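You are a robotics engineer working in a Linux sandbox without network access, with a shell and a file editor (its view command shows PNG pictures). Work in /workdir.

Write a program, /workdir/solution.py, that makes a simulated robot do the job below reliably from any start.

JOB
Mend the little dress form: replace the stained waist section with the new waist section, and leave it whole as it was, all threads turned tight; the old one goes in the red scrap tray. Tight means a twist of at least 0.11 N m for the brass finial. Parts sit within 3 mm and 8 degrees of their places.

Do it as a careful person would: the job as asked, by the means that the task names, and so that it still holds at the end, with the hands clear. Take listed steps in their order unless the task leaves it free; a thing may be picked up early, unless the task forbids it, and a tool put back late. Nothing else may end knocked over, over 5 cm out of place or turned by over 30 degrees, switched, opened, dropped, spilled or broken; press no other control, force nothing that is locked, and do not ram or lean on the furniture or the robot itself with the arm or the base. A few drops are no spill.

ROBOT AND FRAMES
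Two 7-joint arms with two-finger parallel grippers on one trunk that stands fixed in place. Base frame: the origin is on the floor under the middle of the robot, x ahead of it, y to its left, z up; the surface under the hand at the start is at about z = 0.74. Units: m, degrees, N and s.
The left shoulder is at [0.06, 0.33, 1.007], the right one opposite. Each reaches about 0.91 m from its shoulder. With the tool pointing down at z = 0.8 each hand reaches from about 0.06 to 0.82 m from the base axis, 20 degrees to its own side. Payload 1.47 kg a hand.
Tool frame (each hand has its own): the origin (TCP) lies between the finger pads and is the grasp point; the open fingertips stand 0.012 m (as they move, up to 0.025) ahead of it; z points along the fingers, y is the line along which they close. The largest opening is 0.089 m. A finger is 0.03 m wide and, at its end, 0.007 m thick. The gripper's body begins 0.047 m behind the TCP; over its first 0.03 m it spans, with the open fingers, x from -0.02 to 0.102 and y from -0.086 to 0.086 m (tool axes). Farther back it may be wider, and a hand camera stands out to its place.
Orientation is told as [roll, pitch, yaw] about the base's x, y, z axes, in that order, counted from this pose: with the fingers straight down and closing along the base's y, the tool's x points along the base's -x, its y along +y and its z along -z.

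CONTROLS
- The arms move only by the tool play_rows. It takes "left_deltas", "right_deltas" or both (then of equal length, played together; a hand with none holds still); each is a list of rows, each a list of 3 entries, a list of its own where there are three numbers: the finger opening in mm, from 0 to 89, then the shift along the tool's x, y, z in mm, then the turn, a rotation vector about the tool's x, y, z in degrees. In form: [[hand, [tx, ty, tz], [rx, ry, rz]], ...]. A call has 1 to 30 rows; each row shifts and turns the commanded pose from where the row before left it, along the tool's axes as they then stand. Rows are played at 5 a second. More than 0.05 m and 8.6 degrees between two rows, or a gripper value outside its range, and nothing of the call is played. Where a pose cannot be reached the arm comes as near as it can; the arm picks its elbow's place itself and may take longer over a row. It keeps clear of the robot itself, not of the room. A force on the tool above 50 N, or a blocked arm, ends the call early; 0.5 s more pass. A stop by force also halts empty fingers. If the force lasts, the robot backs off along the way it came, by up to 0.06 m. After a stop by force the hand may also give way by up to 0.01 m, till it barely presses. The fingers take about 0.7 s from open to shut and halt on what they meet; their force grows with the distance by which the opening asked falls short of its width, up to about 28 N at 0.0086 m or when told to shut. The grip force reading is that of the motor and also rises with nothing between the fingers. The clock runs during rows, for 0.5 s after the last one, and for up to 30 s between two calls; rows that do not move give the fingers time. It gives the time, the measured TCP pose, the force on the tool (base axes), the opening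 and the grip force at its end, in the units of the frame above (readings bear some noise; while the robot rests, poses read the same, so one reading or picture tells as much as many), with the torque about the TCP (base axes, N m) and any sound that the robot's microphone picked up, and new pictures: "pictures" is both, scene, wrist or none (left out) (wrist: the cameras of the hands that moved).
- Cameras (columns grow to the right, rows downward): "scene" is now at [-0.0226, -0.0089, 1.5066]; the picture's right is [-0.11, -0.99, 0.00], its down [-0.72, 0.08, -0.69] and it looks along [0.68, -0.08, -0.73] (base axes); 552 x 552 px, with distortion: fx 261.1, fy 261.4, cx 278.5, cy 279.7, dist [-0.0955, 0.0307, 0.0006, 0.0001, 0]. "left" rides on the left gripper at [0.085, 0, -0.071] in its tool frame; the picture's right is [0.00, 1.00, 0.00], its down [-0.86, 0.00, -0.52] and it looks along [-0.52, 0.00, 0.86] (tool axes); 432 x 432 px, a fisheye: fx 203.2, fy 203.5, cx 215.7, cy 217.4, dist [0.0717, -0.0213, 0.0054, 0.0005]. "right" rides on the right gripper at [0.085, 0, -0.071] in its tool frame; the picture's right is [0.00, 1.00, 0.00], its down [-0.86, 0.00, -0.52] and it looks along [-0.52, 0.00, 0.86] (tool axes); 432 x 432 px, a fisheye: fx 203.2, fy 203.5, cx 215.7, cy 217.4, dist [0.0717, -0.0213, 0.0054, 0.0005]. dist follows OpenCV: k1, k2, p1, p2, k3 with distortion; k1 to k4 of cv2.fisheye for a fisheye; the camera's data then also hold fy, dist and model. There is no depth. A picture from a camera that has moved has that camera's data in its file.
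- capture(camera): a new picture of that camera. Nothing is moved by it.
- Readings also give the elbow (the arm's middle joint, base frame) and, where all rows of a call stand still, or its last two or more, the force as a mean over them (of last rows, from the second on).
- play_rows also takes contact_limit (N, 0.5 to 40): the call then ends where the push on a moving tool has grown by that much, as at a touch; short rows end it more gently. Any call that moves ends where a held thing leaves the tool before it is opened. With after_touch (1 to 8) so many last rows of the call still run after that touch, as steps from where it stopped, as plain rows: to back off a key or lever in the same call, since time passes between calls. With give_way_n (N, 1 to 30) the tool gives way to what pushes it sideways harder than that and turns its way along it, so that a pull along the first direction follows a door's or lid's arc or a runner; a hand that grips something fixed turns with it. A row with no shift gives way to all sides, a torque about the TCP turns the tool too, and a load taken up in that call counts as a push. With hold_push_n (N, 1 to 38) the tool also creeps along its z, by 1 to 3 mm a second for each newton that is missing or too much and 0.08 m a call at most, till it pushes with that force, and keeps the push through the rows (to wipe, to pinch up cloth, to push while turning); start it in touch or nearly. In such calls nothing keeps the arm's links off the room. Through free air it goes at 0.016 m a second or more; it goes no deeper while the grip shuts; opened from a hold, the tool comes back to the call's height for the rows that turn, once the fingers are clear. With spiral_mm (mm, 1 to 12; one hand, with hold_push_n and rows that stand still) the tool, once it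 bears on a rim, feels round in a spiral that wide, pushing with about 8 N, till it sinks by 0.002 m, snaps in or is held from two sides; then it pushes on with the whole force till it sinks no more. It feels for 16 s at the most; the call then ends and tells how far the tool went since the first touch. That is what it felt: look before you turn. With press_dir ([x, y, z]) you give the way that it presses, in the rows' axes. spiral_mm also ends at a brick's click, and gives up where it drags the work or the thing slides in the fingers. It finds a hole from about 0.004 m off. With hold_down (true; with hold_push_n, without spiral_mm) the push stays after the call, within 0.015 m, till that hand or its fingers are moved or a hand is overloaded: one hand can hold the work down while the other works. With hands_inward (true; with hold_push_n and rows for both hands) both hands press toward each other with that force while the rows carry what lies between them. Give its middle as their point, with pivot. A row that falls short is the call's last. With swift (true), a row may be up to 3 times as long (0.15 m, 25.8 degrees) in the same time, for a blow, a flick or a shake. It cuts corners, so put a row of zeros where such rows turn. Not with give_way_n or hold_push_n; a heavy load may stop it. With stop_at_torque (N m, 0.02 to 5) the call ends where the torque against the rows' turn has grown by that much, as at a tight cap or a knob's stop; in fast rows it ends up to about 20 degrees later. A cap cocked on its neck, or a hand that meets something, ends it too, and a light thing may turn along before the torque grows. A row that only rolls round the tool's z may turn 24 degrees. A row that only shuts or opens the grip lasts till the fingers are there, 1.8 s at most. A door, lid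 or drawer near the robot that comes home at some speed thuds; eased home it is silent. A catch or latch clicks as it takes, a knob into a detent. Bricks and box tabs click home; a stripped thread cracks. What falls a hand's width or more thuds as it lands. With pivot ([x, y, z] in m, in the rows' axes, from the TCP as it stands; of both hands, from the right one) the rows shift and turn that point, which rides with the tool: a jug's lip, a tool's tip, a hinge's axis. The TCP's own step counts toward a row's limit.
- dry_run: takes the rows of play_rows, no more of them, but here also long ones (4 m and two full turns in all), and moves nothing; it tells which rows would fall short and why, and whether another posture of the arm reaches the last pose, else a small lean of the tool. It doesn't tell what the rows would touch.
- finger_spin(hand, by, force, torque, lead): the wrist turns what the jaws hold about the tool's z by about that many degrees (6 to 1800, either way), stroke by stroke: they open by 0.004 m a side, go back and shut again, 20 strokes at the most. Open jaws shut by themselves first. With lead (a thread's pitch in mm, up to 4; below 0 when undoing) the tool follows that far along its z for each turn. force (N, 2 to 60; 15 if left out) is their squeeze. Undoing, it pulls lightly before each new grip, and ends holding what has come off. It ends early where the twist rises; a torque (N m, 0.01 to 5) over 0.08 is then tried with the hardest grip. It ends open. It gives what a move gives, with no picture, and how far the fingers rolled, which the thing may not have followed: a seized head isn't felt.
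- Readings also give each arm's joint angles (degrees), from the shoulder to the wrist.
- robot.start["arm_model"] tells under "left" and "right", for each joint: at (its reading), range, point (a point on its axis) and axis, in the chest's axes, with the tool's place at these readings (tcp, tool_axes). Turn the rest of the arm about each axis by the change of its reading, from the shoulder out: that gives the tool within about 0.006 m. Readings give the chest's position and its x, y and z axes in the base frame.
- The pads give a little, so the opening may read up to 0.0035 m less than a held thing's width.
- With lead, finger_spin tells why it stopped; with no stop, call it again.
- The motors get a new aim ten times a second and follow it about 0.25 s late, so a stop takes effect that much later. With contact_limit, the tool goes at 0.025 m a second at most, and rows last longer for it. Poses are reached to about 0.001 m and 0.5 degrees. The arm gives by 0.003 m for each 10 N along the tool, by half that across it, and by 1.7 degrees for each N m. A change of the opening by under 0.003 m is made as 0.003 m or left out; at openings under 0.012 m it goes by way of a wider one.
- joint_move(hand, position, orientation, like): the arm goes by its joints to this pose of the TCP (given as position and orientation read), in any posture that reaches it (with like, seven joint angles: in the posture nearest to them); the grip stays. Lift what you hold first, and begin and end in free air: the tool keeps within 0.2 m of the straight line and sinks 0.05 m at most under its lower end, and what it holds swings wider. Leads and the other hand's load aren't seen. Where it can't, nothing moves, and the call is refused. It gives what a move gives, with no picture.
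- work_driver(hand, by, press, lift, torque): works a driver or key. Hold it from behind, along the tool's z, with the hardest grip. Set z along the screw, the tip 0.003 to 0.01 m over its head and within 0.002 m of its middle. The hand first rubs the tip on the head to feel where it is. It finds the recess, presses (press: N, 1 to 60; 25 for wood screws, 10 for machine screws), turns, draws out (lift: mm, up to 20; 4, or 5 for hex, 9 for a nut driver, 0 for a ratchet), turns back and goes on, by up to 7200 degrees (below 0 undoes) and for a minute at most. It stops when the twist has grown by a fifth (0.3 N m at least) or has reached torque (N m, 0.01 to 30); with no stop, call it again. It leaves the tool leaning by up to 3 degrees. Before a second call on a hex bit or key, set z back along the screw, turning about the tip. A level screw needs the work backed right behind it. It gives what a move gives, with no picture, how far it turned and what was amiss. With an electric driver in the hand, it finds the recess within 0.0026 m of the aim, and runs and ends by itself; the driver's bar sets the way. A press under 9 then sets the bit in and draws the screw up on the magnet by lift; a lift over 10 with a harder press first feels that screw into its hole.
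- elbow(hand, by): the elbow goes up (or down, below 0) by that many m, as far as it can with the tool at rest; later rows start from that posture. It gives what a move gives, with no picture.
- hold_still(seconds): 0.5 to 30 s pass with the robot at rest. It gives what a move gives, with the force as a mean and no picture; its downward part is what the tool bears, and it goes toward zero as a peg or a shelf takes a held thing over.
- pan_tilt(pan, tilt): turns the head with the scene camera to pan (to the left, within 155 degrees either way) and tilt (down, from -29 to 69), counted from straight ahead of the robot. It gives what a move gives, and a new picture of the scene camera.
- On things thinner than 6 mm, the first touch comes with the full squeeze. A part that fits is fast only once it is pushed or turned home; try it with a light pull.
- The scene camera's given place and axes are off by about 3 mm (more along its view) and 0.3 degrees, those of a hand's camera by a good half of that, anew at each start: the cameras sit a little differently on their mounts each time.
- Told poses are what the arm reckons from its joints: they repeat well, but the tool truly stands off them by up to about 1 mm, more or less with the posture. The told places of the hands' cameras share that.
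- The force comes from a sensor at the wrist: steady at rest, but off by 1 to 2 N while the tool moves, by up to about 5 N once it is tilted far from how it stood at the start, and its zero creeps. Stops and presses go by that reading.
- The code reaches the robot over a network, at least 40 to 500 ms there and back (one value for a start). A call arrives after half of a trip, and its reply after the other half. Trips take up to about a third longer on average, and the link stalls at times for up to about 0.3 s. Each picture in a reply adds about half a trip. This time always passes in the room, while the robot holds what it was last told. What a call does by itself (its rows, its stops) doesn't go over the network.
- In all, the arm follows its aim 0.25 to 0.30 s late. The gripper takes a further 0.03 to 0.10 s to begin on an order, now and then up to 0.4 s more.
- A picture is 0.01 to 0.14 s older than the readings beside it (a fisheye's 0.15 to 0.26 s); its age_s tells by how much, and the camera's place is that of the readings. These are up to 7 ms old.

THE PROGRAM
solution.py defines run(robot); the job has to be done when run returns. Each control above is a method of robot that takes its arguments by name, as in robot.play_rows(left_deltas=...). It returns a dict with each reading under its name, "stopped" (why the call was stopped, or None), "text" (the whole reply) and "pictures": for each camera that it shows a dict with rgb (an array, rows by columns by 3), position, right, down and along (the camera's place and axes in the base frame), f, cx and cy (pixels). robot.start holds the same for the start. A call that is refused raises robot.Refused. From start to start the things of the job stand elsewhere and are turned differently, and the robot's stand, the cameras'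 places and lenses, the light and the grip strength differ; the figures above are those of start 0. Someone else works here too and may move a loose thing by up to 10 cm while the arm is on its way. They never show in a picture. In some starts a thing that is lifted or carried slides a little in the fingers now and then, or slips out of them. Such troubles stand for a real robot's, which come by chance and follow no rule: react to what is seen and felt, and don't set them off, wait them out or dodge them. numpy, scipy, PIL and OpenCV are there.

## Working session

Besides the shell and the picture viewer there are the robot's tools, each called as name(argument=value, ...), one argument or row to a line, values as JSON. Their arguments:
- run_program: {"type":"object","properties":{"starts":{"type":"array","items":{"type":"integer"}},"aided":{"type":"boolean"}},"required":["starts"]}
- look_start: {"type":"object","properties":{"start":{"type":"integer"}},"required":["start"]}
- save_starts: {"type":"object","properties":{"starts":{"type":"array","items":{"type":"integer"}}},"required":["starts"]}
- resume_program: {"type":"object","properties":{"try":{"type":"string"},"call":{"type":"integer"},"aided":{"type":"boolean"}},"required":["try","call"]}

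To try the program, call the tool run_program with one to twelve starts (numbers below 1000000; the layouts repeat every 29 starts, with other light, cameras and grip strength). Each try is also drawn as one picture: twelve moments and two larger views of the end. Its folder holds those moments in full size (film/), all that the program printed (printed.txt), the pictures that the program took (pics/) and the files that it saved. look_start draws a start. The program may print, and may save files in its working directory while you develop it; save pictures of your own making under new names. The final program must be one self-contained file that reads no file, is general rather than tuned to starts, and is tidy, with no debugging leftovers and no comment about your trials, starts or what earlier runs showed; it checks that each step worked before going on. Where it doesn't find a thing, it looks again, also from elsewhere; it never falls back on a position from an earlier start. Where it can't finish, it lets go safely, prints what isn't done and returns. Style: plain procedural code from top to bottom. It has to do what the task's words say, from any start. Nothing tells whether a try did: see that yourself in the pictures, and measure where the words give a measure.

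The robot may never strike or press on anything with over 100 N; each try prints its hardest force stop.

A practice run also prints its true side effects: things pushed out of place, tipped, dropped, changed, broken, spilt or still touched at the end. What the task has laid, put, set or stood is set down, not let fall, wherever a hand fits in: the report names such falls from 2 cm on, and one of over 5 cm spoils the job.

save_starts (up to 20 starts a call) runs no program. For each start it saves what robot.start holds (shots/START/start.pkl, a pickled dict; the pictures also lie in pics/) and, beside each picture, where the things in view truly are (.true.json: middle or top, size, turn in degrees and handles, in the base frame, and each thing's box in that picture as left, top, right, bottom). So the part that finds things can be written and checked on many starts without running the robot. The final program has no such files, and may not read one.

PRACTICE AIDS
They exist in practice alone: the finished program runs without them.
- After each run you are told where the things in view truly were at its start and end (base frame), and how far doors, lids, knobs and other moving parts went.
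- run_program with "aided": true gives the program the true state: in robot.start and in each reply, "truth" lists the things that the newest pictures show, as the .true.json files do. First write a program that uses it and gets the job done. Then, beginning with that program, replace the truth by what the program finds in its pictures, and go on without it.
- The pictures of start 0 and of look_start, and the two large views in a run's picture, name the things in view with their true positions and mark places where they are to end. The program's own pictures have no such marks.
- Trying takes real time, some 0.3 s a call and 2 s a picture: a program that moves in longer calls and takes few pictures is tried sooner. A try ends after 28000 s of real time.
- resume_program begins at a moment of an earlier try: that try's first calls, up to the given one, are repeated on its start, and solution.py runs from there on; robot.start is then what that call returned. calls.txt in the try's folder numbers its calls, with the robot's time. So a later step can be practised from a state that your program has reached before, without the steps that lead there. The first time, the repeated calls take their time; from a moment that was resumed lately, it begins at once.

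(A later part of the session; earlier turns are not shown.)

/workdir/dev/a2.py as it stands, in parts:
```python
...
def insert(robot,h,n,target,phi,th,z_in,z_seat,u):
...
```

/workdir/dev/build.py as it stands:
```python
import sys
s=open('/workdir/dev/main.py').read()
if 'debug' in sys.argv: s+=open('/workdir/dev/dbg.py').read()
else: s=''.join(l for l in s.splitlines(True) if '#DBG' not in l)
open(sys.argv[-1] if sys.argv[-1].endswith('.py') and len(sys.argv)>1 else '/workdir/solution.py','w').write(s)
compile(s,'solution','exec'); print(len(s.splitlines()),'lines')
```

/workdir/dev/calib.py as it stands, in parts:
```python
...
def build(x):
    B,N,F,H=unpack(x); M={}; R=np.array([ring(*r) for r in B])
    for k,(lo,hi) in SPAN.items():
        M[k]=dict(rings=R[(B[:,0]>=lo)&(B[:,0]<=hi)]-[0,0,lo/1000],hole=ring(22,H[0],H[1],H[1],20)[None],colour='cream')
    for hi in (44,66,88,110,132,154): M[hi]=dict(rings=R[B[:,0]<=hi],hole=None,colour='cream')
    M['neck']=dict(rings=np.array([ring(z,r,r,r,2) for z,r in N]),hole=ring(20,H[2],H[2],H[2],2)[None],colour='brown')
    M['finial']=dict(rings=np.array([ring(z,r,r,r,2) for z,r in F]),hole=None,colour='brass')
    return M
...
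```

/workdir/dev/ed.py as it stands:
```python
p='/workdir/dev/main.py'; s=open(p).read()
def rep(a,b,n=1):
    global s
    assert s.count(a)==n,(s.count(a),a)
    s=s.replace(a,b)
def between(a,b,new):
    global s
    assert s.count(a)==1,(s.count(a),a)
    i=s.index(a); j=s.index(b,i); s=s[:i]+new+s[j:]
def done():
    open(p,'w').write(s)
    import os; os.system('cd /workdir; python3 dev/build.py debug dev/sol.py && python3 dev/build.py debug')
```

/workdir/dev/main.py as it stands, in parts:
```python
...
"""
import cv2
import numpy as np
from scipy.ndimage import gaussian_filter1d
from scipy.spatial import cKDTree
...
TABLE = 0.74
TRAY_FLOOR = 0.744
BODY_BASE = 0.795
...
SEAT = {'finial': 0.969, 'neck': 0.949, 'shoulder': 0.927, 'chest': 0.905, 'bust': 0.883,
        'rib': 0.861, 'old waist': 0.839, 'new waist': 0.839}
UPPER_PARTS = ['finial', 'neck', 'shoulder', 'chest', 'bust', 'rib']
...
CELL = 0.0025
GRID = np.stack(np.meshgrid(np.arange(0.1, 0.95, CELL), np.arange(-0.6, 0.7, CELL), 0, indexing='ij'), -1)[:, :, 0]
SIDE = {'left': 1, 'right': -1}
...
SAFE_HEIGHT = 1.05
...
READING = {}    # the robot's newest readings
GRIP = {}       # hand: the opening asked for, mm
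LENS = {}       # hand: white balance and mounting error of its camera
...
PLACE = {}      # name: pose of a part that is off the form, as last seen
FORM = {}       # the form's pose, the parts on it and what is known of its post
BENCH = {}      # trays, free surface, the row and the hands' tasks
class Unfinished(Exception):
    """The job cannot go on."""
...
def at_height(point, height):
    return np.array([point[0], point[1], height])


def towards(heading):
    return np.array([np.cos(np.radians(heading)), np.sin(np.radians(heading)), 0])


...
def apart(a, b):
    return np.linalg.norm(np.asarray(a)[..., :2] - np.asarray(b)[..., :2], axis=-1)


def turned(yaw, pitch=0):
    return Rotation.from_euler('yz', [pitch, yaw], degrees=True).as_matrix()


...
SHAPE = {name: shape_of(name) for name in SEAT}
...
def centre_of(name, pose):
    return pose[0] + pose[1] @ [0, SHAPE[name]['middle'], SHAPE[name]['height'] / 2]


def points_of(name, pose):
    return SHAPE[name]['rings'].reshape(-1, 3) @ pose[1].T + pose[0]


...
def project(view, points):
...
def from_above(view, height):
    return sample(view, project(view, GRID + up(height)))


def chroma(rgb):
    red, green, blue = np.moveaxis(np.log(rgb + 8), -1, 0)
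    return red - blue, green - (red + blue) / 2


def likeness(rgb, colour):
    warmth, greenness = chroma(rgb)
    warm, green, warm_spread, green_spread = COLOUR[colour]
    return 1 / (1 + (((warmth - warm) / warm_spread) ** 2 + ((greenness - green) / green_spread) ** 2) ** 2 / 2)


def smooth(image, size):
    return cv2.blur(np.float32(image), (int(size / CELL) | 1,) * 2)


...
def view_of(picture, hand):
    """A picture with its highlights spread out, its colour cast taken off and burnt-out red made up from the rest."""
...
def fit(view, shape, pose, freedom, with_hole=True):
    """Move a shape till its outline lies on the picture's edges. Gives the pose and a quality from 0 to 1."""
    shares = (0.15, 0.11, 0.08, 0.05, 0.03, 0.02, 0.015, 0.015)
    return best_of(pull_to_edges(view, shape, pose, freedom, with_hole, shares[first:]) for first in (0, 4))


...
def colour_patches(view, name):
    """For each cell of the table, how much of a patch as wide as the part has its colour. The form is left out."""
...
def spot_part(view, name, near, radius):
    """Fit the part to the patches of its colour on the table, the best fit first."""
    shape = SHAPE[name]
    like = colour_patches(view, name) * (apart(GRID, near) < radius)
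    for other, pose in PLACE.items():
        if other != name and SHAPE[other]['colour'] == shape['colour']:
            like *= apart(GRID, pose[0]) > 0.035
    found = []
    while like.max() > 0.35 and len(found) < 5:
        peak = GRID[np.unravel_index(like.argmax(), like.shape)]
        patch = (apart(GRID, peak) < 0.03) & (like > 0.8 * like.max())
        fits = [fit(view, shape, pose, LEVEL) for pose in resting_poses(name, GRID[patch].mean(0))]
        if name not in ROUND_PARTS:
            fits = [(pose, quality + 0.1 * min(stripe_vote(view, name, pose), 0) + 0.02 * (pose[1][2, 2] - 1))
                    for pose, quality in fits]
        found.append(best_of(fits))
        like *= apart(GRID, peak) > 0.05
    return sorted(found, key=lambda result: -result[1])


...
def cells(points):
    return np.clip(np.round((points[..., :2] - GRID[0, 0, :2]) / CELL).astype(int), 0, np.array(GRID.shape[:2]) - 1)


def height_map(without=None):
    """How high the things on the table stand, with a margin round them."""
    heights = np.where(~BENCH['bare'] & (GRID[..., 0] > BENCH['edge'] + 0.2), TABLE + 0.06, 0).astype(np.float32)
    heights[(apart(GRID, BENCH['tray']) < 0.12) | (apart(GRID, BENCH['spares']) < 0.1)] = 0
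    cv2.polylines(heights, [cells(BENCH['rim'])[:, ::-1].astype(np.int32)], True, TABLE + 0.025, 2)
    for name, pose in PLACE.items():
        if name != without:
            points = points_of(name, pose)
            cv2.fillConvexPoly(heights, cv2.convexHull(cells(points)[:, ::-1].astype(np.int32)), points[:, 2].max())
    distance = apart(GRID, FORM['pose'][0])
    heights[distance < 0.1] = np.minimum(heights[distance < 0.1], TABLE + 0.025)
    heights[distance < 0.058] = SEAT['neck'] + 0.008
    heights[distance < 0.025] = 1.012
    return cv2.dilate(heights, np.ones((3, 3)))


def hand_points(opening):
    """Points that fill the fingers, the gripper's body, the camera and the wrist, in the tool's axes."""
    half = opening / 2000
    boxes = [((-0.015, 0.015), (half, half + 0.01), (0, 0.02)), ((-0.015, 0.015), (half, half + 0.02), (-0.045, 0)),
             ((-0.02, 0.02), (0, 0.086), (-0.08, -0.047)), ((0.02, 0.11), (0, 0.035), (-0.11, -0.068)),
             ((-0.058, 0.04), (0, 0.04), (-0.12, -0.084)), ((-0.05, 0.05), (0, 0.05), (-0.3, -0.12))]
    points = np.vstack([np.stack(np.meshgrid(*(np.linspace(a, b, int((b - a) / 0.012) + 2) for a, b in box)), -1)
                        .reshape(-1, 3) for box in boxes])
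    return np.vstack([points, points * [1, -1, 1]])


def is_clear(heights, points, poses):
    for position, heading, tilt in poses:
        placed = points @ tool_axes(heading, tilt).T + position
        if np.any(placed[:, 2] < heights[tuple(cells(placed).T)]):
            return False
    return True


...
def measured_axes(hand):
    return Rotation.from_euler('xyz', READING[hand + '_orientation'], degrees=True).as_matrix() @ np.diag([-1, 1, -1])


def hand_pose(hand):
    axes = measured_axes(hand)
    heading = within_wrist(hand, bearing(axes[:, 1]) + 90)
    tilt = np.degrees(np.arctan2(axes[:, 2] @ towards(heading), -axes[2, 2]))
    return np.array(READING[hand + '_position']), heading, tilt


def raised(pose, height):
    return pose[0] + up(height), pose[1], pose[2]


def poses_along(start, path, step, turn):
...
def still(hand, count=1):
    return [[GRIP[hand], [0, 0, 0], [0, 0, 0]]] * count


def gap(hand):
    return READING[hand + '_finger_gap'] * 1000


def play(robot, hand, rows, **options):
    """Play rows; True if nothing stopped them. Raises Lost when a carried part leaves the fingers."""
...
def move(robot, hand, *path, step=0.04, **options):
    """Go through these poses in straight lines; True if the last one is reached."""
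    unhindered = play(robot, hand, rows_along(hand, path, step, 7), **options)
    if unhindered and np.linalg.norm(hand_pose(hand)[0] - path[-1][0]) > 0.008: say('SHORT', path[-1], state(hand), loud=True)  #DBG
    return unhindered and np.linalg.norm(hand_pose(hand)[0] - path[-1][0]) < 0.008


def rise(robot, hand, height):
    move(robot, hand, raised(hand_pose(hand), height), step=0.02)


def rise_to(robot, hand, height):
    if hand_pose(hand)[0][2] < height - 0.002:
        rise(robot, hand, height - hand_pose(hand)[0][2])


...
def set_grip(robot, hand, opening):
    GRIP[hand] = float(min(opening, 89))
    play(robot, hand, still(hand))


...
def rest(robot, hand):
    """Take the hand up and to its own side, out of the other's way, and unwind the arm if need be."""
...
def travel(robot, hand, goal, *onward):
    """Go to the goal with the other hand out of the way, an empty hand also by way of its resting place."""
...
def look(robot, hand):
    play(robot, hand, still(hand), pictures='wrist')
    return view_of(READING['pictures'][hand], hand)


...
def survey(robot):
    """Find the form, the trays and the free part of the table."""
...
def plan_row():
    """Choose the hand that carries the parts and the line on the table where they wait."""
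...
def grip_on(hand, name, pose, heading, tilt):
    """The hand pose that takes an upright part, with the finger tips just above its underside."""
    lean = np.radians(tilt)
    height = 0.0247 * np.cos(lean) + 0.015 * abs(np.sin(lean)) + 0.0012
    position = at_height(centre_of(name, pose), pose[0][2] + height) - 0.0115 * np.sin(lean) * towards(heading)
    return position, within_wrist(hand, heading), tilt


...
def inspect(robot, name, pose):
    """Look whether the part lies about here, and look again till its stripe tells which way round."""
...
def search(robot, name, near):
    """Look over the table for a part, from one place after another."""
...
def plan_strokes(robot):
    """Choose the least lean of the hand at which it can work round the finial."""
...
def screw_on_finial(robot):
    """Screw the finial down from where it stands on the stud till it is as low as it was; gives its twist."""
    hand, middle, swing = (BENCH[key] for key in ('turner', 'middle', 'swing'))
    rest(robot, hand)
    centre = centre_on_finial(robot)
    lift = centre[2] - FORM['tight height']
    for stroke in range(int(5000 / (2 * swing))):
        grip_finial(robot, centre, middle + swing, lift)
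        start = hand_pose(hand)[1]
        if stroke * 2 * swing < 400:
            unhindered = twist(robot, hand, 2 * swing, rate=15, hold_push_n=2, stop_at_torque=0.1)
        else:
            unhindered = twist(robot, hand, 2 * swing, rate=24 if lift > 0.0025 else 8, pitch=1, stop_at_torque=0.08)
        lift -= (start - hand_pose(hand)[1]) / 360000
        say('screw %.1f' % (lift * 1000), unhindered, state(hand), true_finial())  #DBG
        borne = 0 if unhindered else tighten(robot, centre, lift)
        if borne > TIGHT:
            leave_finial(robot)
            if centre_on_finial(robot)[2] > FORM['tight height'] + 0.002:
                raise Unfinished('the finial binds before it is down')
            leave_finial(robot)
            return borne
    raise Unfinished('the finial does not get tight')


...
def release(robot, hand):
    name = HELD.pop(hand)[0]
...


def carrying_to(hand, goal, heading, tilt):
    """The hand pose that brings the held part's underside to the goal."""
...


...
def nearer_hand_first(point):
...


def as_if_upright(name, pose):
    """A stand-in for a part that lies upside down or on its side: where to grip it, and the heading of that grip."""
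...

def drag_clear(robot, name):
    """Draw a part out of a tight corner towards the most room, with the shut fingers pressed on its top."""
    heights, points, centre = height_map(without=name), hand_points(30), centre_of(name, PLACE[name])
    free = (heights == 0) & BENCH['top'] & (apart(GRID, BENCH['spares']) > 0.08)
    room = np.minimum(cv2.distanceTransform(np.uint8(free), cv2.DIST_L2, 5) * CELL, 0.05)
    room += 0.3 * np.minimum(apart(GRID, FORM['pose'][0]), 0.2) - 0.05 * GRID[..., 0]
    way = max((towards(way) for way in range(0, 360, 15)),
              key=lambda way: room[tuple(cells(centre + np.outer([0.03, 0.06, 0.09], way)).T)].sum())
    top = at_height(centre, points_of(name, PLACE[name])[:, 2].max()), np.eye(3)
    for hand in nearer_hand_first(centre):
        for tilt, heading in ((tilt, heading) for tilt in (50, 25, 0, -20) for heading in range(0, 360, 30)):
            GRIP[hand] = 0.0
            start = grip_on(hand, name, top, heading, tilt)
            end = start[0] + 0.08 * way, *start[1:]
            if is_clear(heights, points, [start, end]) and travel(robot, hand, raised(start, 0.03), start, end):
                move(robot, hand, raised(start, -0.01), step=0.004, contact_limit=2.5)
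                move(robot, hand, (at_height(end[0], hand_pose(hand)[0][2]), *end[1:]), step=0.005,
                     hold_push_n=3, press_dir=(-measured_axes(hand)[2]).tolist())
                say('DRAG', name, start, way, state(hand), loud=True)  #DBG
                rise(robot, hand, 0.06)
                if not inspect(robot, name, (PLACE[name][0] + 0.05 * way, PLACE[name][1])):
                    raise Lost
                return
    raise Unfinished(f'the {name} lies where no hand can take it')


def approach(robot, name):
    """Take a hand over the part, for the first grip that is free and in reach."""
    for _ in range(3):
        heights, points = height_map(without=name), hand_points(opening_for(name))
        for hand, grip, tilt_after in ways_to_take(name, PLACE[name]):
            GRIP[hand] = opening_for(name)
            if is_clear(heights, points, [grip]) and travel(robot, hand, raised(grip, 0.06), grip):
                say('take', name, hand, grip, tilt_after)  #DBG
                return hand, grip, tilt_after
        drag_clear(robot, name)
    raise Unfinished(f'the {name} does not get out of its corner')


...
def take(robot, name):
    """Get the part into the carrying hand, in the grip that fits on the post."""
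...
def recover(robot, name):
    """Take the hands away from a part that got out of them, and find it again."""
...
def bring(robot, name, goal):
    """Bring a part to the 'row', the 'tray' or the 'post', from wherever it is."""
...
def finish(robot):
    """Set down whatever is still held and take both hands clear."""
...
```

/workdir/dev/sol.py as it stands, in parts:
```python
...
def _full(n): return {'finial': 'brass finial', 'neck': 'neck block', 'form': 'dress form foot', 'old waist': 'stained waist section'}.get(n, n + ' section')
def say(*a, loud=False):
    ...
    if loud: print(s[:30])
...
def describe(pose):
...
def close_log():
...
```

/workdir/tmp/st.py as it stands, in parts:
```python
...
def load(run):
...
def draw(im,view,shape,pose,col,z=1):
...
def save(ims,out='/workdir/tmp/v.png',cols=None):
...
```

```bash
cd /workdir && cat > dev/res2.py <<'E'
"""python3 dev/res2.py script.py RUN  -> solution.py with the survey of RUN's start pictures restored; runs script's go(robot)"""
import sys,pickle,base64,zlib,json,os,types,numpy as np
from PIL import Image
os.system('cd /workdir; python3 dev/build.py debug dev/sol.py >/dev/null')
sys.path.insert(0,'/workdir/dev'); import sol as S
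S.say=lambda *a,**k: None
d=f'/workdir/runs/{sys.argv[2]}/pics/'
pics={h:dict(json.load(open(d+f'000_{h}.json')),rgb=np.array(Image.open(d+f'000_{h}.png').convert('RGB'))) for h in('left','right')}
S.survey(types.SimpleNamespace(start={'pictures':pics}))
state=dict(lens=S.LENS,form=S.FORM,bench=S.BENCH,first={'left_joint angles':[65.7,-22.1,-25.0,108.3,-9.1,91.8,-137.8],'right_joint angles':[62.0,-24.6,-22.8,113.1,-9.3,89.8,-138.9]})
s=open('/workdir/dev/main.py').read()+open('/workdir/dev/dbg.py').read()+open(sys.argv[1]).read()
s+='''
import base64,zlib
def run(robot):
    e=pickle.loads(zlib.decompress(base64.b64decode(%r)))
    READING.update(robot.start)
    for d,k in((LENS,'lens'),(FORM,'form'),(BENCH,'bench')): d.update(e[k])
    GRIP.update({h:gap(h) for h in SIDE}); robot.start.update(e['first'])
    try: go(robot)
    except Exception: say('CRASH',traceback.format_exc()); print(traceback.format_exc()[-400:])
    close_log()
'''%base64.b64encode(zlib.compress(pickle.dumps(state)))
open('/workdir/solution.py','w').write(s)
E
cat > dev/y1.py <<'E'

_twist = twist
def twist(robot, hand, angle, **k):
    r = _twist(robot, hand, angle, **k)
    if 'stop_at_torque' in k:
        m = READING[hand + '_moment'][2]; f = READING[hand + '_ft_force']
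        play(robot, hand, still(hand), pictures='wrist'); t = _TRUTH
        say('STROKE', r, 'head %.0f M %.2f' % (hand_pose(hand)[1], m), f, 'z %.4f' % hand_pose(hand)[0][2], t['dress form foot']['centre'][:2], t['dress form foot']['yaw'], t['brass finial']['yaw'])
    return r
def go(robot):
    FORM.update(pose=(np.array(CENTRE), turned(YAW)), parts=['new waist', *UPPER_PARTS[::-1]])
    plan_row(); rest(robot, BENCH['turner']); plan_strokes(robot)
    FORM['tight height'] = 0.9695
    print(screw_on_finial(robot))
CENTRE, YAW = (0.665, -0.023, BODY_BASE), -74
E
python3 dev/res2.py dev/y1.py 067_start3027; ls runs/067_start3027/pics | grep png | tail -22 | tr '\n' ' '; echo; sed -n 520,600p runs/067_start3027/calls.txt | awk '{printf "%s:%s%s ", $1,$2,($4=="play_rows"?"":"*")}'
```

```text
609_left.png 618_left.png 621_left.png 623_left.png 628_left.png 630_left.png 640_left.png 643_left.png 645_left.png 650_left.png 652_left.png 660_left.png 665_right.png 668_right.png 670_right.png 673_right.png 816_right.png 819_right.png 822_right.png 824_right.png 826_right.png 831_right.png 
520:857.8* 521:859.4 522:860.2 523:860.6* 524:862.8 525:863.6 526:866.8 527:867.6 528:868.8 529:870.0 530:870.2* 531:872.4 532:873.2 533:874.8 534:875.6 535:876.8 536:877.6 537:878.4 538:883.7 539:884.7 540:886.5 541:886.6* 542:888.4 543:889.2 544:889.6* 545:892.5 546:893.4 547:896.7 548:897.5 549:898.8 550:900.0 551:900.1* 552:902.9 553:903.7 554:905.8 555:906.7 556:907.9 557:908.7 558:912.8 559:914.0 560:915.6 561:915.7* 562:917.5 563:918.4 564:918.8* 565:922.6 566:924.2 567:927.5 568:928.3 569:929.6 570:930.8 571:930.9* 572:933.9 573:934.7 574:936.6 575:937.4 576:938.4 577:939.3 578:941.4 579:960.4 580:961.9 581:963.3 582:963.4* 583:965.2 584:966.0 585:966.3* 586:970.4 587:971.2 588:974.2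 589:975.0 590:976.1 591:977.3 592:977.4* 593:980.9 594:981.7 595:983.6 596:984.4 597:985.4 598:986.4 599:987.9 600:988.9 
```

```bash
cd /workdir && sed -n 600,640p runs/067_start3027/calls.txt | awk '{printf "%s:%s%s ", $1,$2,($4=="play_rows"?"":"*")}'
```

```text
600:988.9 601:990.1 602:990.2* 603:992.4 604:993.2 605:993.5* 606:996.9 607:997.0* 608:1000.8 609:1001.6 610:1004.8 611:1005.6 612:1006.5 613:1008.9 614:1009.7 615:1013.4 616:1014.3 617:1015.6 618:1016.4 619:1017.2 620:1018.2 621:1021.6 622:1023.5 623:1026.9 624:1027.7 625:1028.6 626:1029.4 627:1030.7 628:1034.1 629:1036.2 630:1039.7 631:1040.5 632:1041.3 633:1042.2 634:1043.4 635:1046.8 636:1047.8 637:1051.2 638:1052.0 639:1052.8 640:1054.1 
```

resume_program(
  try="067_start3027",
  call=604,
  aided=true,
)

```text
start 3027: the program ran to its end; ended at 1279 s after 178 calls; force stops 0; side effects: none; picture: runs/069_start3027/film.png
truly, at the start (base frame, m): dress form foot middle [0.665, -0.023, 0.86], turned -74.0 degrees; seat section middle [0.668, -0.022, 0.806], turned -74.0 degrees; hip section middle [0.667, -0.022, 0.828], turned -74.0 degrees; new waist section middle [0.58, 0.143, 0.755], turned -86.0 degrees; rib section middle [0.663, -0.024, 0.872], turned -74.0 degrees; bust section middle [0.661, -0.024, 0.894], turned -74.0 degrees; chest section middle [0.662, -0.024, 0.916], turned -74.0 degrees; shoulder section middle [0.666, -0.023, 0.938], turned -74.0 degrees; neck block middle [0.665, -0.023, 0.959], turned -74.0 degrees; brass finial middle [0.665, -0.023, 0.986], turned -74.0 degrees; stained waist section middle [0.666, -0.023, 0.85], turned -74.0 degrees; red scrap tray top [0.486, -0.202, 0.744], turned -109.0 degrees; red scrap tray middle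 [0.486, -0.202, 0.752], turned -109.0 degrees
truly, at the end (base frame, m): dress form foot middle [0.665, -0.021, 0.86], turned -71.0 degrees; seat section middle [0.667, -0.02, 0.806], turned -71.0 degrees; hip section middle [0.667, -0.02, 0.828], turned -72.0 degrees; new waist section middle [0.666, -0.02, 0.85], turned -71.0 degrees; rib section middle [0.663, -0.021, 0.872], turned -71.0 degrees; bust section middle [0.661, -0.022, 0.894], turned -71.0 degrees; chest section middle [0.662, -0.022, 0.916], turned -71.0 degrees; shoulder section middle [0.666, -0.02, 0.938], turned -71.0 degrees; neck block middle [0.665, -0.021, 0.959], turned -73.0 degrees; brass finial middle [0.665, -0.021, 0.986], turned -22.0 degrees; stained waist section middle [0.489, -0.203, 0.755], turned -45.0 degrees; red scrap tray top [0.486, -0.203, 0.744], turned -109.0 degrees; green spares tray middle [0.579, 0.143, 0.746], turned -86.0 degrees; red scrap tray middle [0.486, -0.203, 0.752], turned -109.0 degrees; leaflet middle [0.93, -0.28, 0.873], turned -90.0 degrees
Traceback (most recent call last):
  File "solution.py", line 1505, in run
    try: go(robot)
         ~~^^^^^^^
  File "solution.py", line 1496, in go
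    print(screw_on_finial(robot))
          ~~~~~~~~~~~~~~~^^^^^^^
  File "solution.py", line 974, in screw_on_finial
    raise Unfinished('the finial binds before it is down')
<run_path>.Unfinished: the finial binds before it is down
```

```bash
cd /workdir && cp tmp/final_064.py solution.py; grep "STROKE\|centre\|tighten\|strokes" runs/069_start3027/log.txt | cut -c1-140
```

```text
1001 strokes 20 55 26.90496941419895
1022 centre [ 0.6652 -0.0208  0.0012  0.0012] | err [0.2 0.2 5.5] true yaw 1.0 tilt 0
1032 STROKE True head -28 M 0.03 [-0.3, 0.5, 2.1] z 1.0101 [0.665, -0.021] -72.0 -108.0
1044 STROKE True head -28 M 0.02 [-1.8, 1.0, 2.0] z 1.0110 [0.665, -0.021] -72.0 141.0
1056 STROKE True head -28 M 0.03 [-1.4, 0.6, 1.3] z 1.0110 [0.665, -0.021] -72.0 31.0
1066 STROKE True head -28 M 0.02 [-1.2, 0.7, 1.2] z 1.0106 [0.665, -0.021] -72.0 -79.0
1079 STROKE True head -28 M 0.00 [0.5, 0.1, -1.3] z 1.0096 [0.665, -0.021] -72.0 171.0
1090 STROKE True head -28 M 0.00 [-0.9, 0.6, -1.4] z 1.0096 [0.665, -0.021] -72.0 61.0
1102 STROKE True head -28 M 0.03 [0.2, 2.1, -1.5] z 1.0096 [0.665, -0.021] -72.0 -49.0
1113 STROKE True head -28 M 0.00 [-1.4, 0.3, -1.8] z 1.0089 [0.665, -0.02] -72.0 -160.0
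1123 STROKE True head -28 M 0.01 [0.0, 1.7, -1.7] z 1.0086 [0.665, -0.021] -72.0 90.0
1135 STROKE True head -28 M -0.01 [-0.5, 1.7, -1.3] z 1.0086 [0.665, -0.02] -72.0 -20.0
1145 STROKE True head -28 M -0.01 [-0.4, 2.0, -1.2] z 1.0085 [0.665, -0.02] -73.0 -130.0
1157 STROKE True head -28 M 0.00 [-0.4, 2.3, -1.3] z 1.0085 [0.666, -0.021] -73.0 119.0
1168 STROKE True head -29 M 0.02 [-0.8, 2.1, -1.4] z 1.0075 [0.666, -0.02] -73.0 8.0
1178 STROKE True head -28 M 0.02 [-0.3, 2.7, -1.4] z 1.0074 [0.666, -0.02] -74.0 -102.0
1189 STROKE True head -28 M 0.02 [-0.4, 2.6, -1.5] z 1.0069 [0.666, -0.02] -74.0 147.0
1202 STROKE True head -28 M 0.02 [0.0, 3.4, -1.5] z 1.0066 [0.666, -0.02] -74.0 37.0
1214 STROKE True head -28 M 0.03 [0.2, 3.4, -1.4] z 1.0064 [0.666, -0.021] -74.0 -74.0
1227 STROKE True head -28 M 0.01 [0.3, 3.0, -1.6] z 1.0069 [0.666, -0.02] -74.0 173.0
1237 STROKE True head -28 M 0.05 [0.4, 2.6, -1.6] z 1.0062 [0.666, -0.02] -74.0 63.0
1247 STROKE False head 10 M -0.03 [-2.1, -1.3, -0.9] z 1.0061 [0.666, -0.021] -71.0 -6.0
1261 tighten [-0.01  0.17  0.24  0.27] r[ 0.6647 -0.02    1.0054] 50/20 F[-1.6, -0.7, 4.9] M[0.12, 0.06, 0.34] g27.4
1279 centre [ 0.6653 -0.0203  0.0013  0.0009] | err [0.3 0.7 5.5] true yaw -22.0 tilt 0
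```

```bash
cd /workdir/dev && sed -n '/^def drag_clear/,/^def approach/p' main.py | grep DBG; cat > e12.py <<'E'
import ed; from ed import *
rep('''import cv2
import numpy as np
''','''from itertools import product

import cv2
import numpy as np
''')
between('def height_map(without=None):','def hand_points','''def height_map(without=None, snug=False):
    """How high the things on the table stand, with a margin round them. If snug, the form is its bare body."""
    heights = np.where(~BENCH['bare'] & (GRID[..., 0] > BENCH['edge'] + 0.2), TABLE + 0.06, 0).astype(np.float32)
    heights[(apart(GRID, BENCH['tray']) < 0.12) | (apart(GRID, BENCH['spares']) < 0.1)] = 0
    around = (GRID - FORM['pose'][0]) @ FORM['pose'][1]
    distance = apart(around, (0, 0))
    heights[distance < 0.1] = np.minimum(heights[distance < 0.1], 0 if snug else TABLE + 0.025)
    cv2.polylines(heights, [cells(BENCH['rim'])[:, ::-1].astype(np.int32)], True, TABLE + 0.025, 2)
    for name, pose in PLACE.items():
        if name != without:
            points = points_of(name, pose)
            cv2.fillConvexPoly(heights, cv2.convexHull(cells(points)[:, ::-1].astype(np.int32)), points[:, 2].max())
    heights[apart(around * [1, 1.35, 0], (0, 0)) < 0.049 if snug else distance < 0.058] = SEAT['neck'] + 0.008
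    heights[distance < 0.025] = 1.012
    return cv2.dilate(heights, np.ones((3, 3)))


''')
between('def drag_clear(robot, name):','def approach','''def dragging_grips(name):
    """Hand, opening and hand pose to drag a part with: round it if it fits between the fingers, else on its top."""
    points, centre = points_of(name, PLACE[name]), centre_of(name, PLACE[name])
    swings = sorted(range(0, 360, 30), key=lambda swing: (swing % 90 > 0, swing % 180))
    for pinch, hand, tilt, swing in product((True, False), nearer_hand_first(centre), (55, 25, 0, -20), swings):
        heading = as_if_upright(name, PLACE[name])[1] + swing
        opening = pinch * (np.ptp(points @ towards(heading + 90)) * 1000 + 20)
        level = at_height(centre, points[:, 2].min() + 0.004 if pinch else points[:, 2].max())
        if opening <= 89:
            yield hand, float(opening), grip_on(hand, name, (level, np.eye(3)), heading, tilt)


def drag_clear(robot, name):
    """Draw a part out of a tight corner, or away from the form's foot, towards the most room."""
    centre = centre_of(name, PLACE[name])
    free = (height_map(without=name) == 0) & BENCH['top'] & (apart(GRID, BENCH['spares']) > 0.08)
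    room = np.minimum(cv2.distanceTransform(np.uint8(free), cv2.DIST_L2, 5) * CELL, 0.05)
    room += 0.3 * np.minimum(apart(GRID, FORM['pose'][0]), 0.2) - 0.05 * GRID[..., 0]
    way = max((towards(way) for way in range(0, 360, 15)),
              key=lambda way: room[tuple(cells(centre + np.outer([0.03, 0.06, 0.09], way)).T)].sum())
    heights = height_map(without=name, snug=True)
    for hand, opening, start in dragging_grips(name):
        GRIP[hand], end = opening, (start[0] + 0.08 * way, *start[1:])
        if (is_clear(heights, hand_points(max(opening, 30)), poses_along(start, [start, end], 0.02, 5))
                and travel(robot, hand, raised(start, 0.03), start, end)):
            move(robot, hand, start if opening else raised(start, -0.01), step=0.004, contact_limit=2.5)
            set_grip(robot, hand, min(opening, 13))
            say('DRAG', name, opening, start, way, state(hand), loud=True)  #DBG
            move(robot, hand, (at_height(end[0], hand_pose(hand)[0][2]), *end[1:]), step=0.005,
                 hold_push_n=3, press_dir=(-measured_axes(hand)[2]).tolist())
            say('dragged', state(hand))  #DBG
            set_grip(robot, hand, opening)
            rise(robot, hand, 0.06)
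            if not inspect(robot, name, (PLACE[name][0] + 0.06 * way, PLACE[name][1])):
                raise Lost
            return
    raise Unfinished(f'the {name} lies where no hand can take it')


''')
rep('''        else:
            unhindered = twist(robot, hand, 2 * swing, rate=24 if lift > 0.0025 else 8, pitch=1, stop_at_torque=0.08)
''','''        elif lift > 0.0025:
            unhindered = twist(robot, hand, 2 * swing, pitch=1, stop_at_torque=0.08)
        else:
            unhindered = twist(robot, hand, 2 * swing, rate=8, hold_push_n=5, stop_at_torque=0.1)
''')
done()
E
python3 e12.py; cd ..; cat > tmp/f14.py <<'E'
import sys,json,types,numpy as np,cv2
from PIL import Image
sys.path.insert(0,'/workdir/tmp'); from st import *
d='/workdir/runs/067_start3014/pics/'
def pic(n): return dict(json.load(open(d+n+'.json')),rgb=np.array(Image.open(d+n+'.png').convert('RGB')))
S.READING['t']=0
S.survey(types.SimpleNamespace(start={'pictures':{h:pic('000_'+h) for h in('left','right')}}))
S.FORM['pose']=(np.array([.61,.105,.795]),S.turned(-78)); S.FORM['parts'].remove('finial'); S.plan_row()
ims=[]
for n in ('132_left','135_left','141_right','147_left'):
    v=S.view_of(pic(n),n[4:]); f=S.spot_part(v,'finial',np.array([.56,.14,0]),.3)
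    im=cv2.resize(pic(n)['rgb'],None,fx=6,fy=6,interpolation=cv2.INTER_CUBIC)
    for pose,q in f[:1]:
        p2,q2=S.fit(v,S.SHAPE['finial'],pose,S.ANY_WAY)
        print(n,S.describe(pose),S.centre_of('finial',pose),'%.2f'%q,'|',S.describe(p2),S.centre_of('finial',p2),'%.2f'%q2)
        draw(im,v,S.SHAPE['finial'],pose,(255,0,0),6); draw(im,v,S.SHAPE['finial'],p2,(0,0,255),6); S.PLACE['finial']=pose
    c=(S.project(v,np.array([.556,.141,.758]))*6).astype(int); ims.append(im[c[1]-150:c[1]+150,c[0]-150:c[0]+150].copy())
save(ims)
H=S.height_map('finial',True)
print([(h,round(o),round(g[1]),g[2]) for h,o,g in S.dragging_grips('finial') if S.is_clear(H,S.hand_points(max(o,30)),[g])][:12])
E
python3 tmp/f14.py; cp tmp/final_064.py solution.py
```

```text
                say('DRAG', name, start, way, state(hand), loud=True)  #DBG
1500 lines
1500 lines
survey [0.605 0.105 0.795] [ 0.615  -0.0625] [0.6125 0.3025 0.    ] 0.23950000000000013
row left left 0.37
141_right [0.5618 0.1291 0.7605] yaw 127 up -0.48 [0.5529 0.1411 0.7523] 0.51 | [0.562  0.1294 0.7604] yaw 128 up -0.48 [0.5529 0.1411 0.7522] 0.52
147_left [0.5476 0.154  0.7599] yaw -69 up -0.48 [0.5529 0.1402 0.7517] 0.73 | [0.5474 0.1539 0.7595] yaw -69 up -0.49 [0.5526 0.14   0.7512] 0.71
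[('left', 52, -39, 55), ('left', 56, -9, 55), ('right', 52, -39, 55), ('right', 56, -9, 55), ('left', 0, -39, 55), ('left', 0, -9, 55), ('right', 0, -39, 55), ('right', 0, -9, 55)]
```

View /workdir/tmp/v.png

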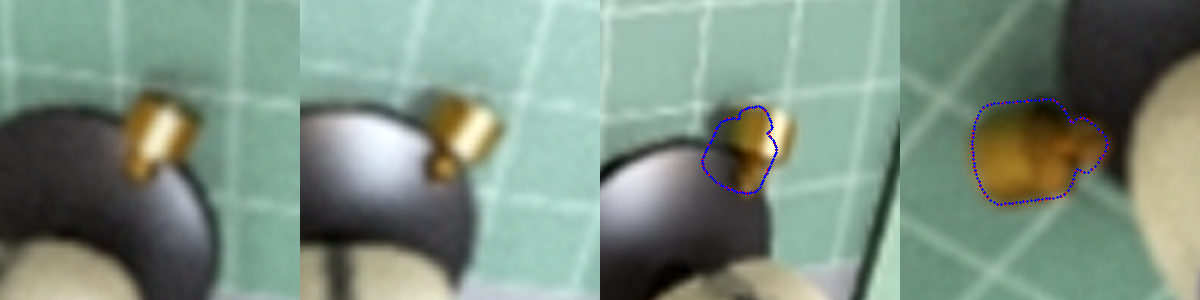

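```bash
cd /workdir && cat >> tmp/f14.py <<'E'
ims=[]
for n in ('132_left','135_left','141_right'):
    v=S.view_of(pic(n),n[4:]); rgb=S.from_above(v,S.TABLE+.018); raw=S.likeness(rgb,'brass'); P=S.colour_patches(v,'finial')
    near=S.apart(S.GRID,(.556,.141))<.03
    print(n,'patch %.2f unmasked %.2f elsewhere %.2f'%(P[near].max(),S.smooth(raw,.027)[near].max(),(P*~near*(S.apart(S.GRID,(.5,.1))<.55)).max()))
    i,j=S.cells(np.array([.556,.141])); w=np.s_[i-15:i+15,j-15:j+15]
    ims+=[cv2.resize(np.uint8(np.clip(a,0,255)),None,fx=8,fy=8,interpolation=cv2.INTER_NEAREST) for a in (rgb[w],np.dstack([raw[w]*255]*3))]
    wa,g=S.chroma(rgb[i,j-6:j+7]); print(wa.round(2),g.round(2),sep='\n')
save(ims)
E
python3 tmp/f14.py | tail -9
```

```text
132_left patch 0.27 unmasked 0.27 elsewhere 0.18
[0.21 0.34 0.55 0.79 0.71 0.5  0.42 0.39 0.46 0.69 0.91 0.72 0.32]
[-0.02  0.01  0.07  0.15  0.16  0.1   0.08  0.09  0.09  0.15  0.2   0.19  0.16]
135_left patch 0.28 unmasked 0.28 elsewhere 0.15
[-0.05  0.    0.07  0.27  0.8   1.08  0.6   0.36  0.33  0.36  0.42  0.41  0.19]
[-0.01 -0.01 -0.01  0.01  0.14  0.24  0.1   0.06  0.07  0.09  0.13  0.17  0.15]
141_right patch 0.53 unmasked 0.53 elsewhere 0.17
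[0.11 0.24 0.7  1.46 1.96 1.8  1.58 1.24 0.73 0.57 0.54 0.52 0.47]
[0.01 0.04 0.17 0.38 0.58 0.53 0.44 0.32 0.16 0.1  0.09 0.09 0.11]
```

View /workdir/tmp/v.png

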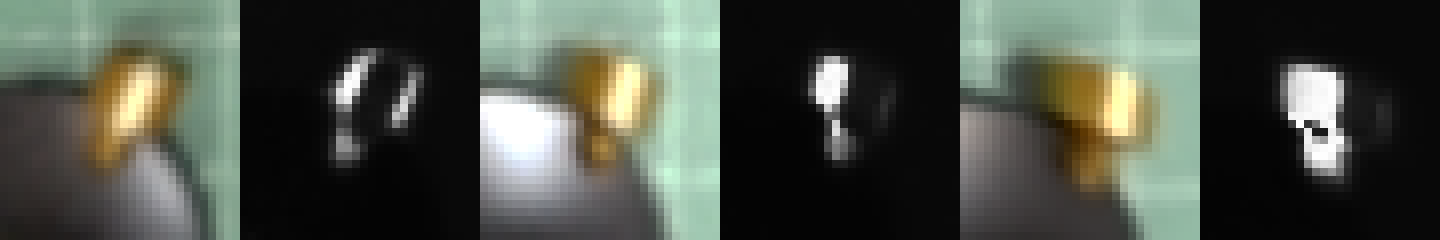

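```bash
cd /workdir/dev && cat > e13.py <<'E'
import ed; from ed import *
rep('''    found = []
    while like.max() > 0.35 and len(found) < 5:
''','''    found, least = [], 0.22 if name == 'finial' else 0.35    # glints hide much of the brass's colour
    while like.max() > least and len(found) < 5:
''')
done()
E
python3 e13.py; cd ..; python3 tmp/f14.py | grep "_left \[\|_right \["; cat > dev/y2.py <<'E'

def drop_at_foot(robot, name, way, distance, height):
    take(robot, name); hand = BENCH['carrier']
    _, heading, tilt = hand_pose(hand)
    goal = carrying_to(hand, at_height(FORM['pose'][0] + distance * towards(heading + 180 + way), height), heading, tilt)
    move(robot, hand, (at_height(goal[0], hand_pose(hand)[0][2]), *goal[1:])); move(robot, hand, goal, step=0.01, contact_limit=4)
    release(robot, hand); play(robot, hand, still(hand, 5))
    say('DROPPED', name, loud=True)
    rise_to(robot, hand, SAFE_HEIGHT)
    look(robot, hand); say('TRUTH', _TRUTH.get(_full(name)))
    recover(robot, name)
def go(robot):
    FORM.update(pose=(np.array([.61, .105, BODY_BASE]), turned(-78))); FORM['parts'].remove('finial')
    plan_row(); PLACE['new waist'] = (np.array([.614, .302, TRAY_FLOOR]), turned(-94))
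    search(robot, 'finial', FORM['pose'][0])
    bring(robot, 'finial', 'row')
    for name, way, distance, height in (('neck', 30, 0.062, 0.79), ('shoulder', 70, 0.068, 0.8), ('chest', 0, 0.085, 0.8), ('bust', 60, 0.08, 0.82)):
        try:
            drop_at_foot(robot, name, way, distance, height)
            bring(robot, name, 'row')
        except Unfinished as reason:
            say('FAILED', reason, loud=True)
    finish(robot)
E
python3 dev/res2.py dev/y2.py 067_start3014
```

```text
1500 lines
1500 lines
132_left [0.5377 0.1473 0.7535] yaw -25 up 0.00 [0.5531 0.1401 0.7535] 0.52 | [0.5376 0.1471 0.7524] yaw -25 up 0.06 [0.553  0.14   0.7534] 0.55
135_left [0.5638 0.1281 0.7601] yaw 149 up -0.48 [0.551  0.1356 0.7518] 0.40 | [0.5652 0.1269 0.7602] yaw 149 up -0.42 [0.552  0.1348 0.753 ] 0.45
141_right [0.5618 0.1291 0.7605] yaw 127 up -0.48 [0.5529 0.1411 0.7523] 0.51 | [0.562  0.1294 0.7604] yaw 128 up -0.48 [0.5529 0.1411 0.7522] 0.52
147_left [0.5476 0.154  0.7599] yaw -69 up -0.48 [0.5529 0.1402 0.7517] 0.73 | [0.5474 0.1539 0.7595] yaw -69 up -0.49 [0.5526 0.14   0.7512] 0.71
```

resume_program(
  try="067_start3014",
  call=123,
  aided=true,
)

```text
start 3014: the program ran to its end; ended at 1160 s after 562 calls; force stops 0; side effects: none; picture: runs/070_start3014/film.png
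truly, at the start (base frame, m): dress form foot middle [0.61, 0.105, 0.86], turned -78.0 degrees; seat section middle [0.612, 0.106, 0.806], turned -78.0 degrees; hip section middle [0.612, 0.105, 0.828], turned -78.0 degrees; new waist section middle [0.614, 0.302, 0.755], turned -94.0 degrees; rib section middle [0.607, 0.104, 0.872], turned -78.0 degrees; bust section middle [0.605, 0.104, 0.894], turned -78.0 degrees; chest section middle [0.606, 0.104, 0.916], turned -78.0 degrees; shoulder section middle [0.611, 0.105, 0.938], turned -78.0 degrees; neck block middle [0.61, 0.105, 0.959], turned -78.0 degrees; brass finial middle [0.61, 0.105, 0.986], turned -78.0 degrees; stained waist section middle [0.61, 0.105, 0.85], turned -78.0 degrees; red scrap tray top [0.619, -0.064, 0.744], turned -90.0 degrees
truly, at the end (base frame, m): dress form foot middle [0.611, 0.116, 0.86], turned -92.0 degrees; seat section middle [0.614, 0.116, 0.806], turned -94.0 degrees; hip section middle [0.613, 0.116, 0.828], turned -94.0 degrees; new waist section middle [0.605, 0.297, 0.755], turned -94.0 degrees; rib section middle [0.608, 0.116, 0.872], turned -94.0 degrees; bust section middle [0.373, -0.016, 0.751], turned -89.0 degrees; chest section middle [0.369, -0.124, 0.751], turned -90.0 degrees; shoulder section middle [0.536, 0.142, 0.757], turned -97.0 degrees; neck block middle [0.369, -0.304, 0.75], turned -102.0 degrees; brass finial middle [0.366, -0.374, 0.757], turned -93.0 degrees; stained waist section middle [0.611, 0.116, 0.85], turned -94.0 degrees; red scrap tray top [0.619, -0.064, 0.744], turned -90.0 degrees
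254 DRAG finial 46.89999999999
309 SLIP finial l[ 0.3448 -0.1
309 RECOVER finial [ 0.3448 -0
313 SHORT (([ 0.3447, -0.1562,
318 SHORT (([0.27, 0.45, 1.27]
318 UNWIND l[0.289  0.283  1.1
318 NO WAY
319 SHORT (([0.27, 0.45, 1.27]
319 UNWIND l[0.2883 0.2855 1.1
319 NO WAY
320 SHORT (([0.27, 0.45, 1.27]
320 UNWIND l[0.2888 0.289  1.1
358 SLIP finial r[ 0.3549 -0.3
358 RECOVER finial [ 0.3549 -0
409 DROPPED neck
412 RECOVER neck [0.5645 0.158
472 SLIP neck l[ 0.3698 -0.306
472 RECOVER neck [ 0.3698 -0.3
526 DROPPED shoulder
529 RECOVER shoulder [0.5445 0
588 DRAG shoulder 0.0 (([0.539
592 SHORT (([0.4621, 0.1683, 0
600 RECOVER shoulder [0.4222 0
691 FAILED the shoulder is not
727 DROPPED chest
731 RECOVER chest [0.6114 0.20
867 DROPPED bust
871 RECOVER bust [0.5393 0.170
907 RECOVER bust [0.5189 0.257
952 RECOVER bust [0.5196 0.257
998 RECOVER bust [0.5186 0.257
1096 LAY FLAT bust r[ 0.3695 -
1109 SHORT (([ 0.4306, -0.0129
1112 SHORT (([ 0.27, -0.45,  1
1112 UNWIND r[ 0.351  -0.224
```

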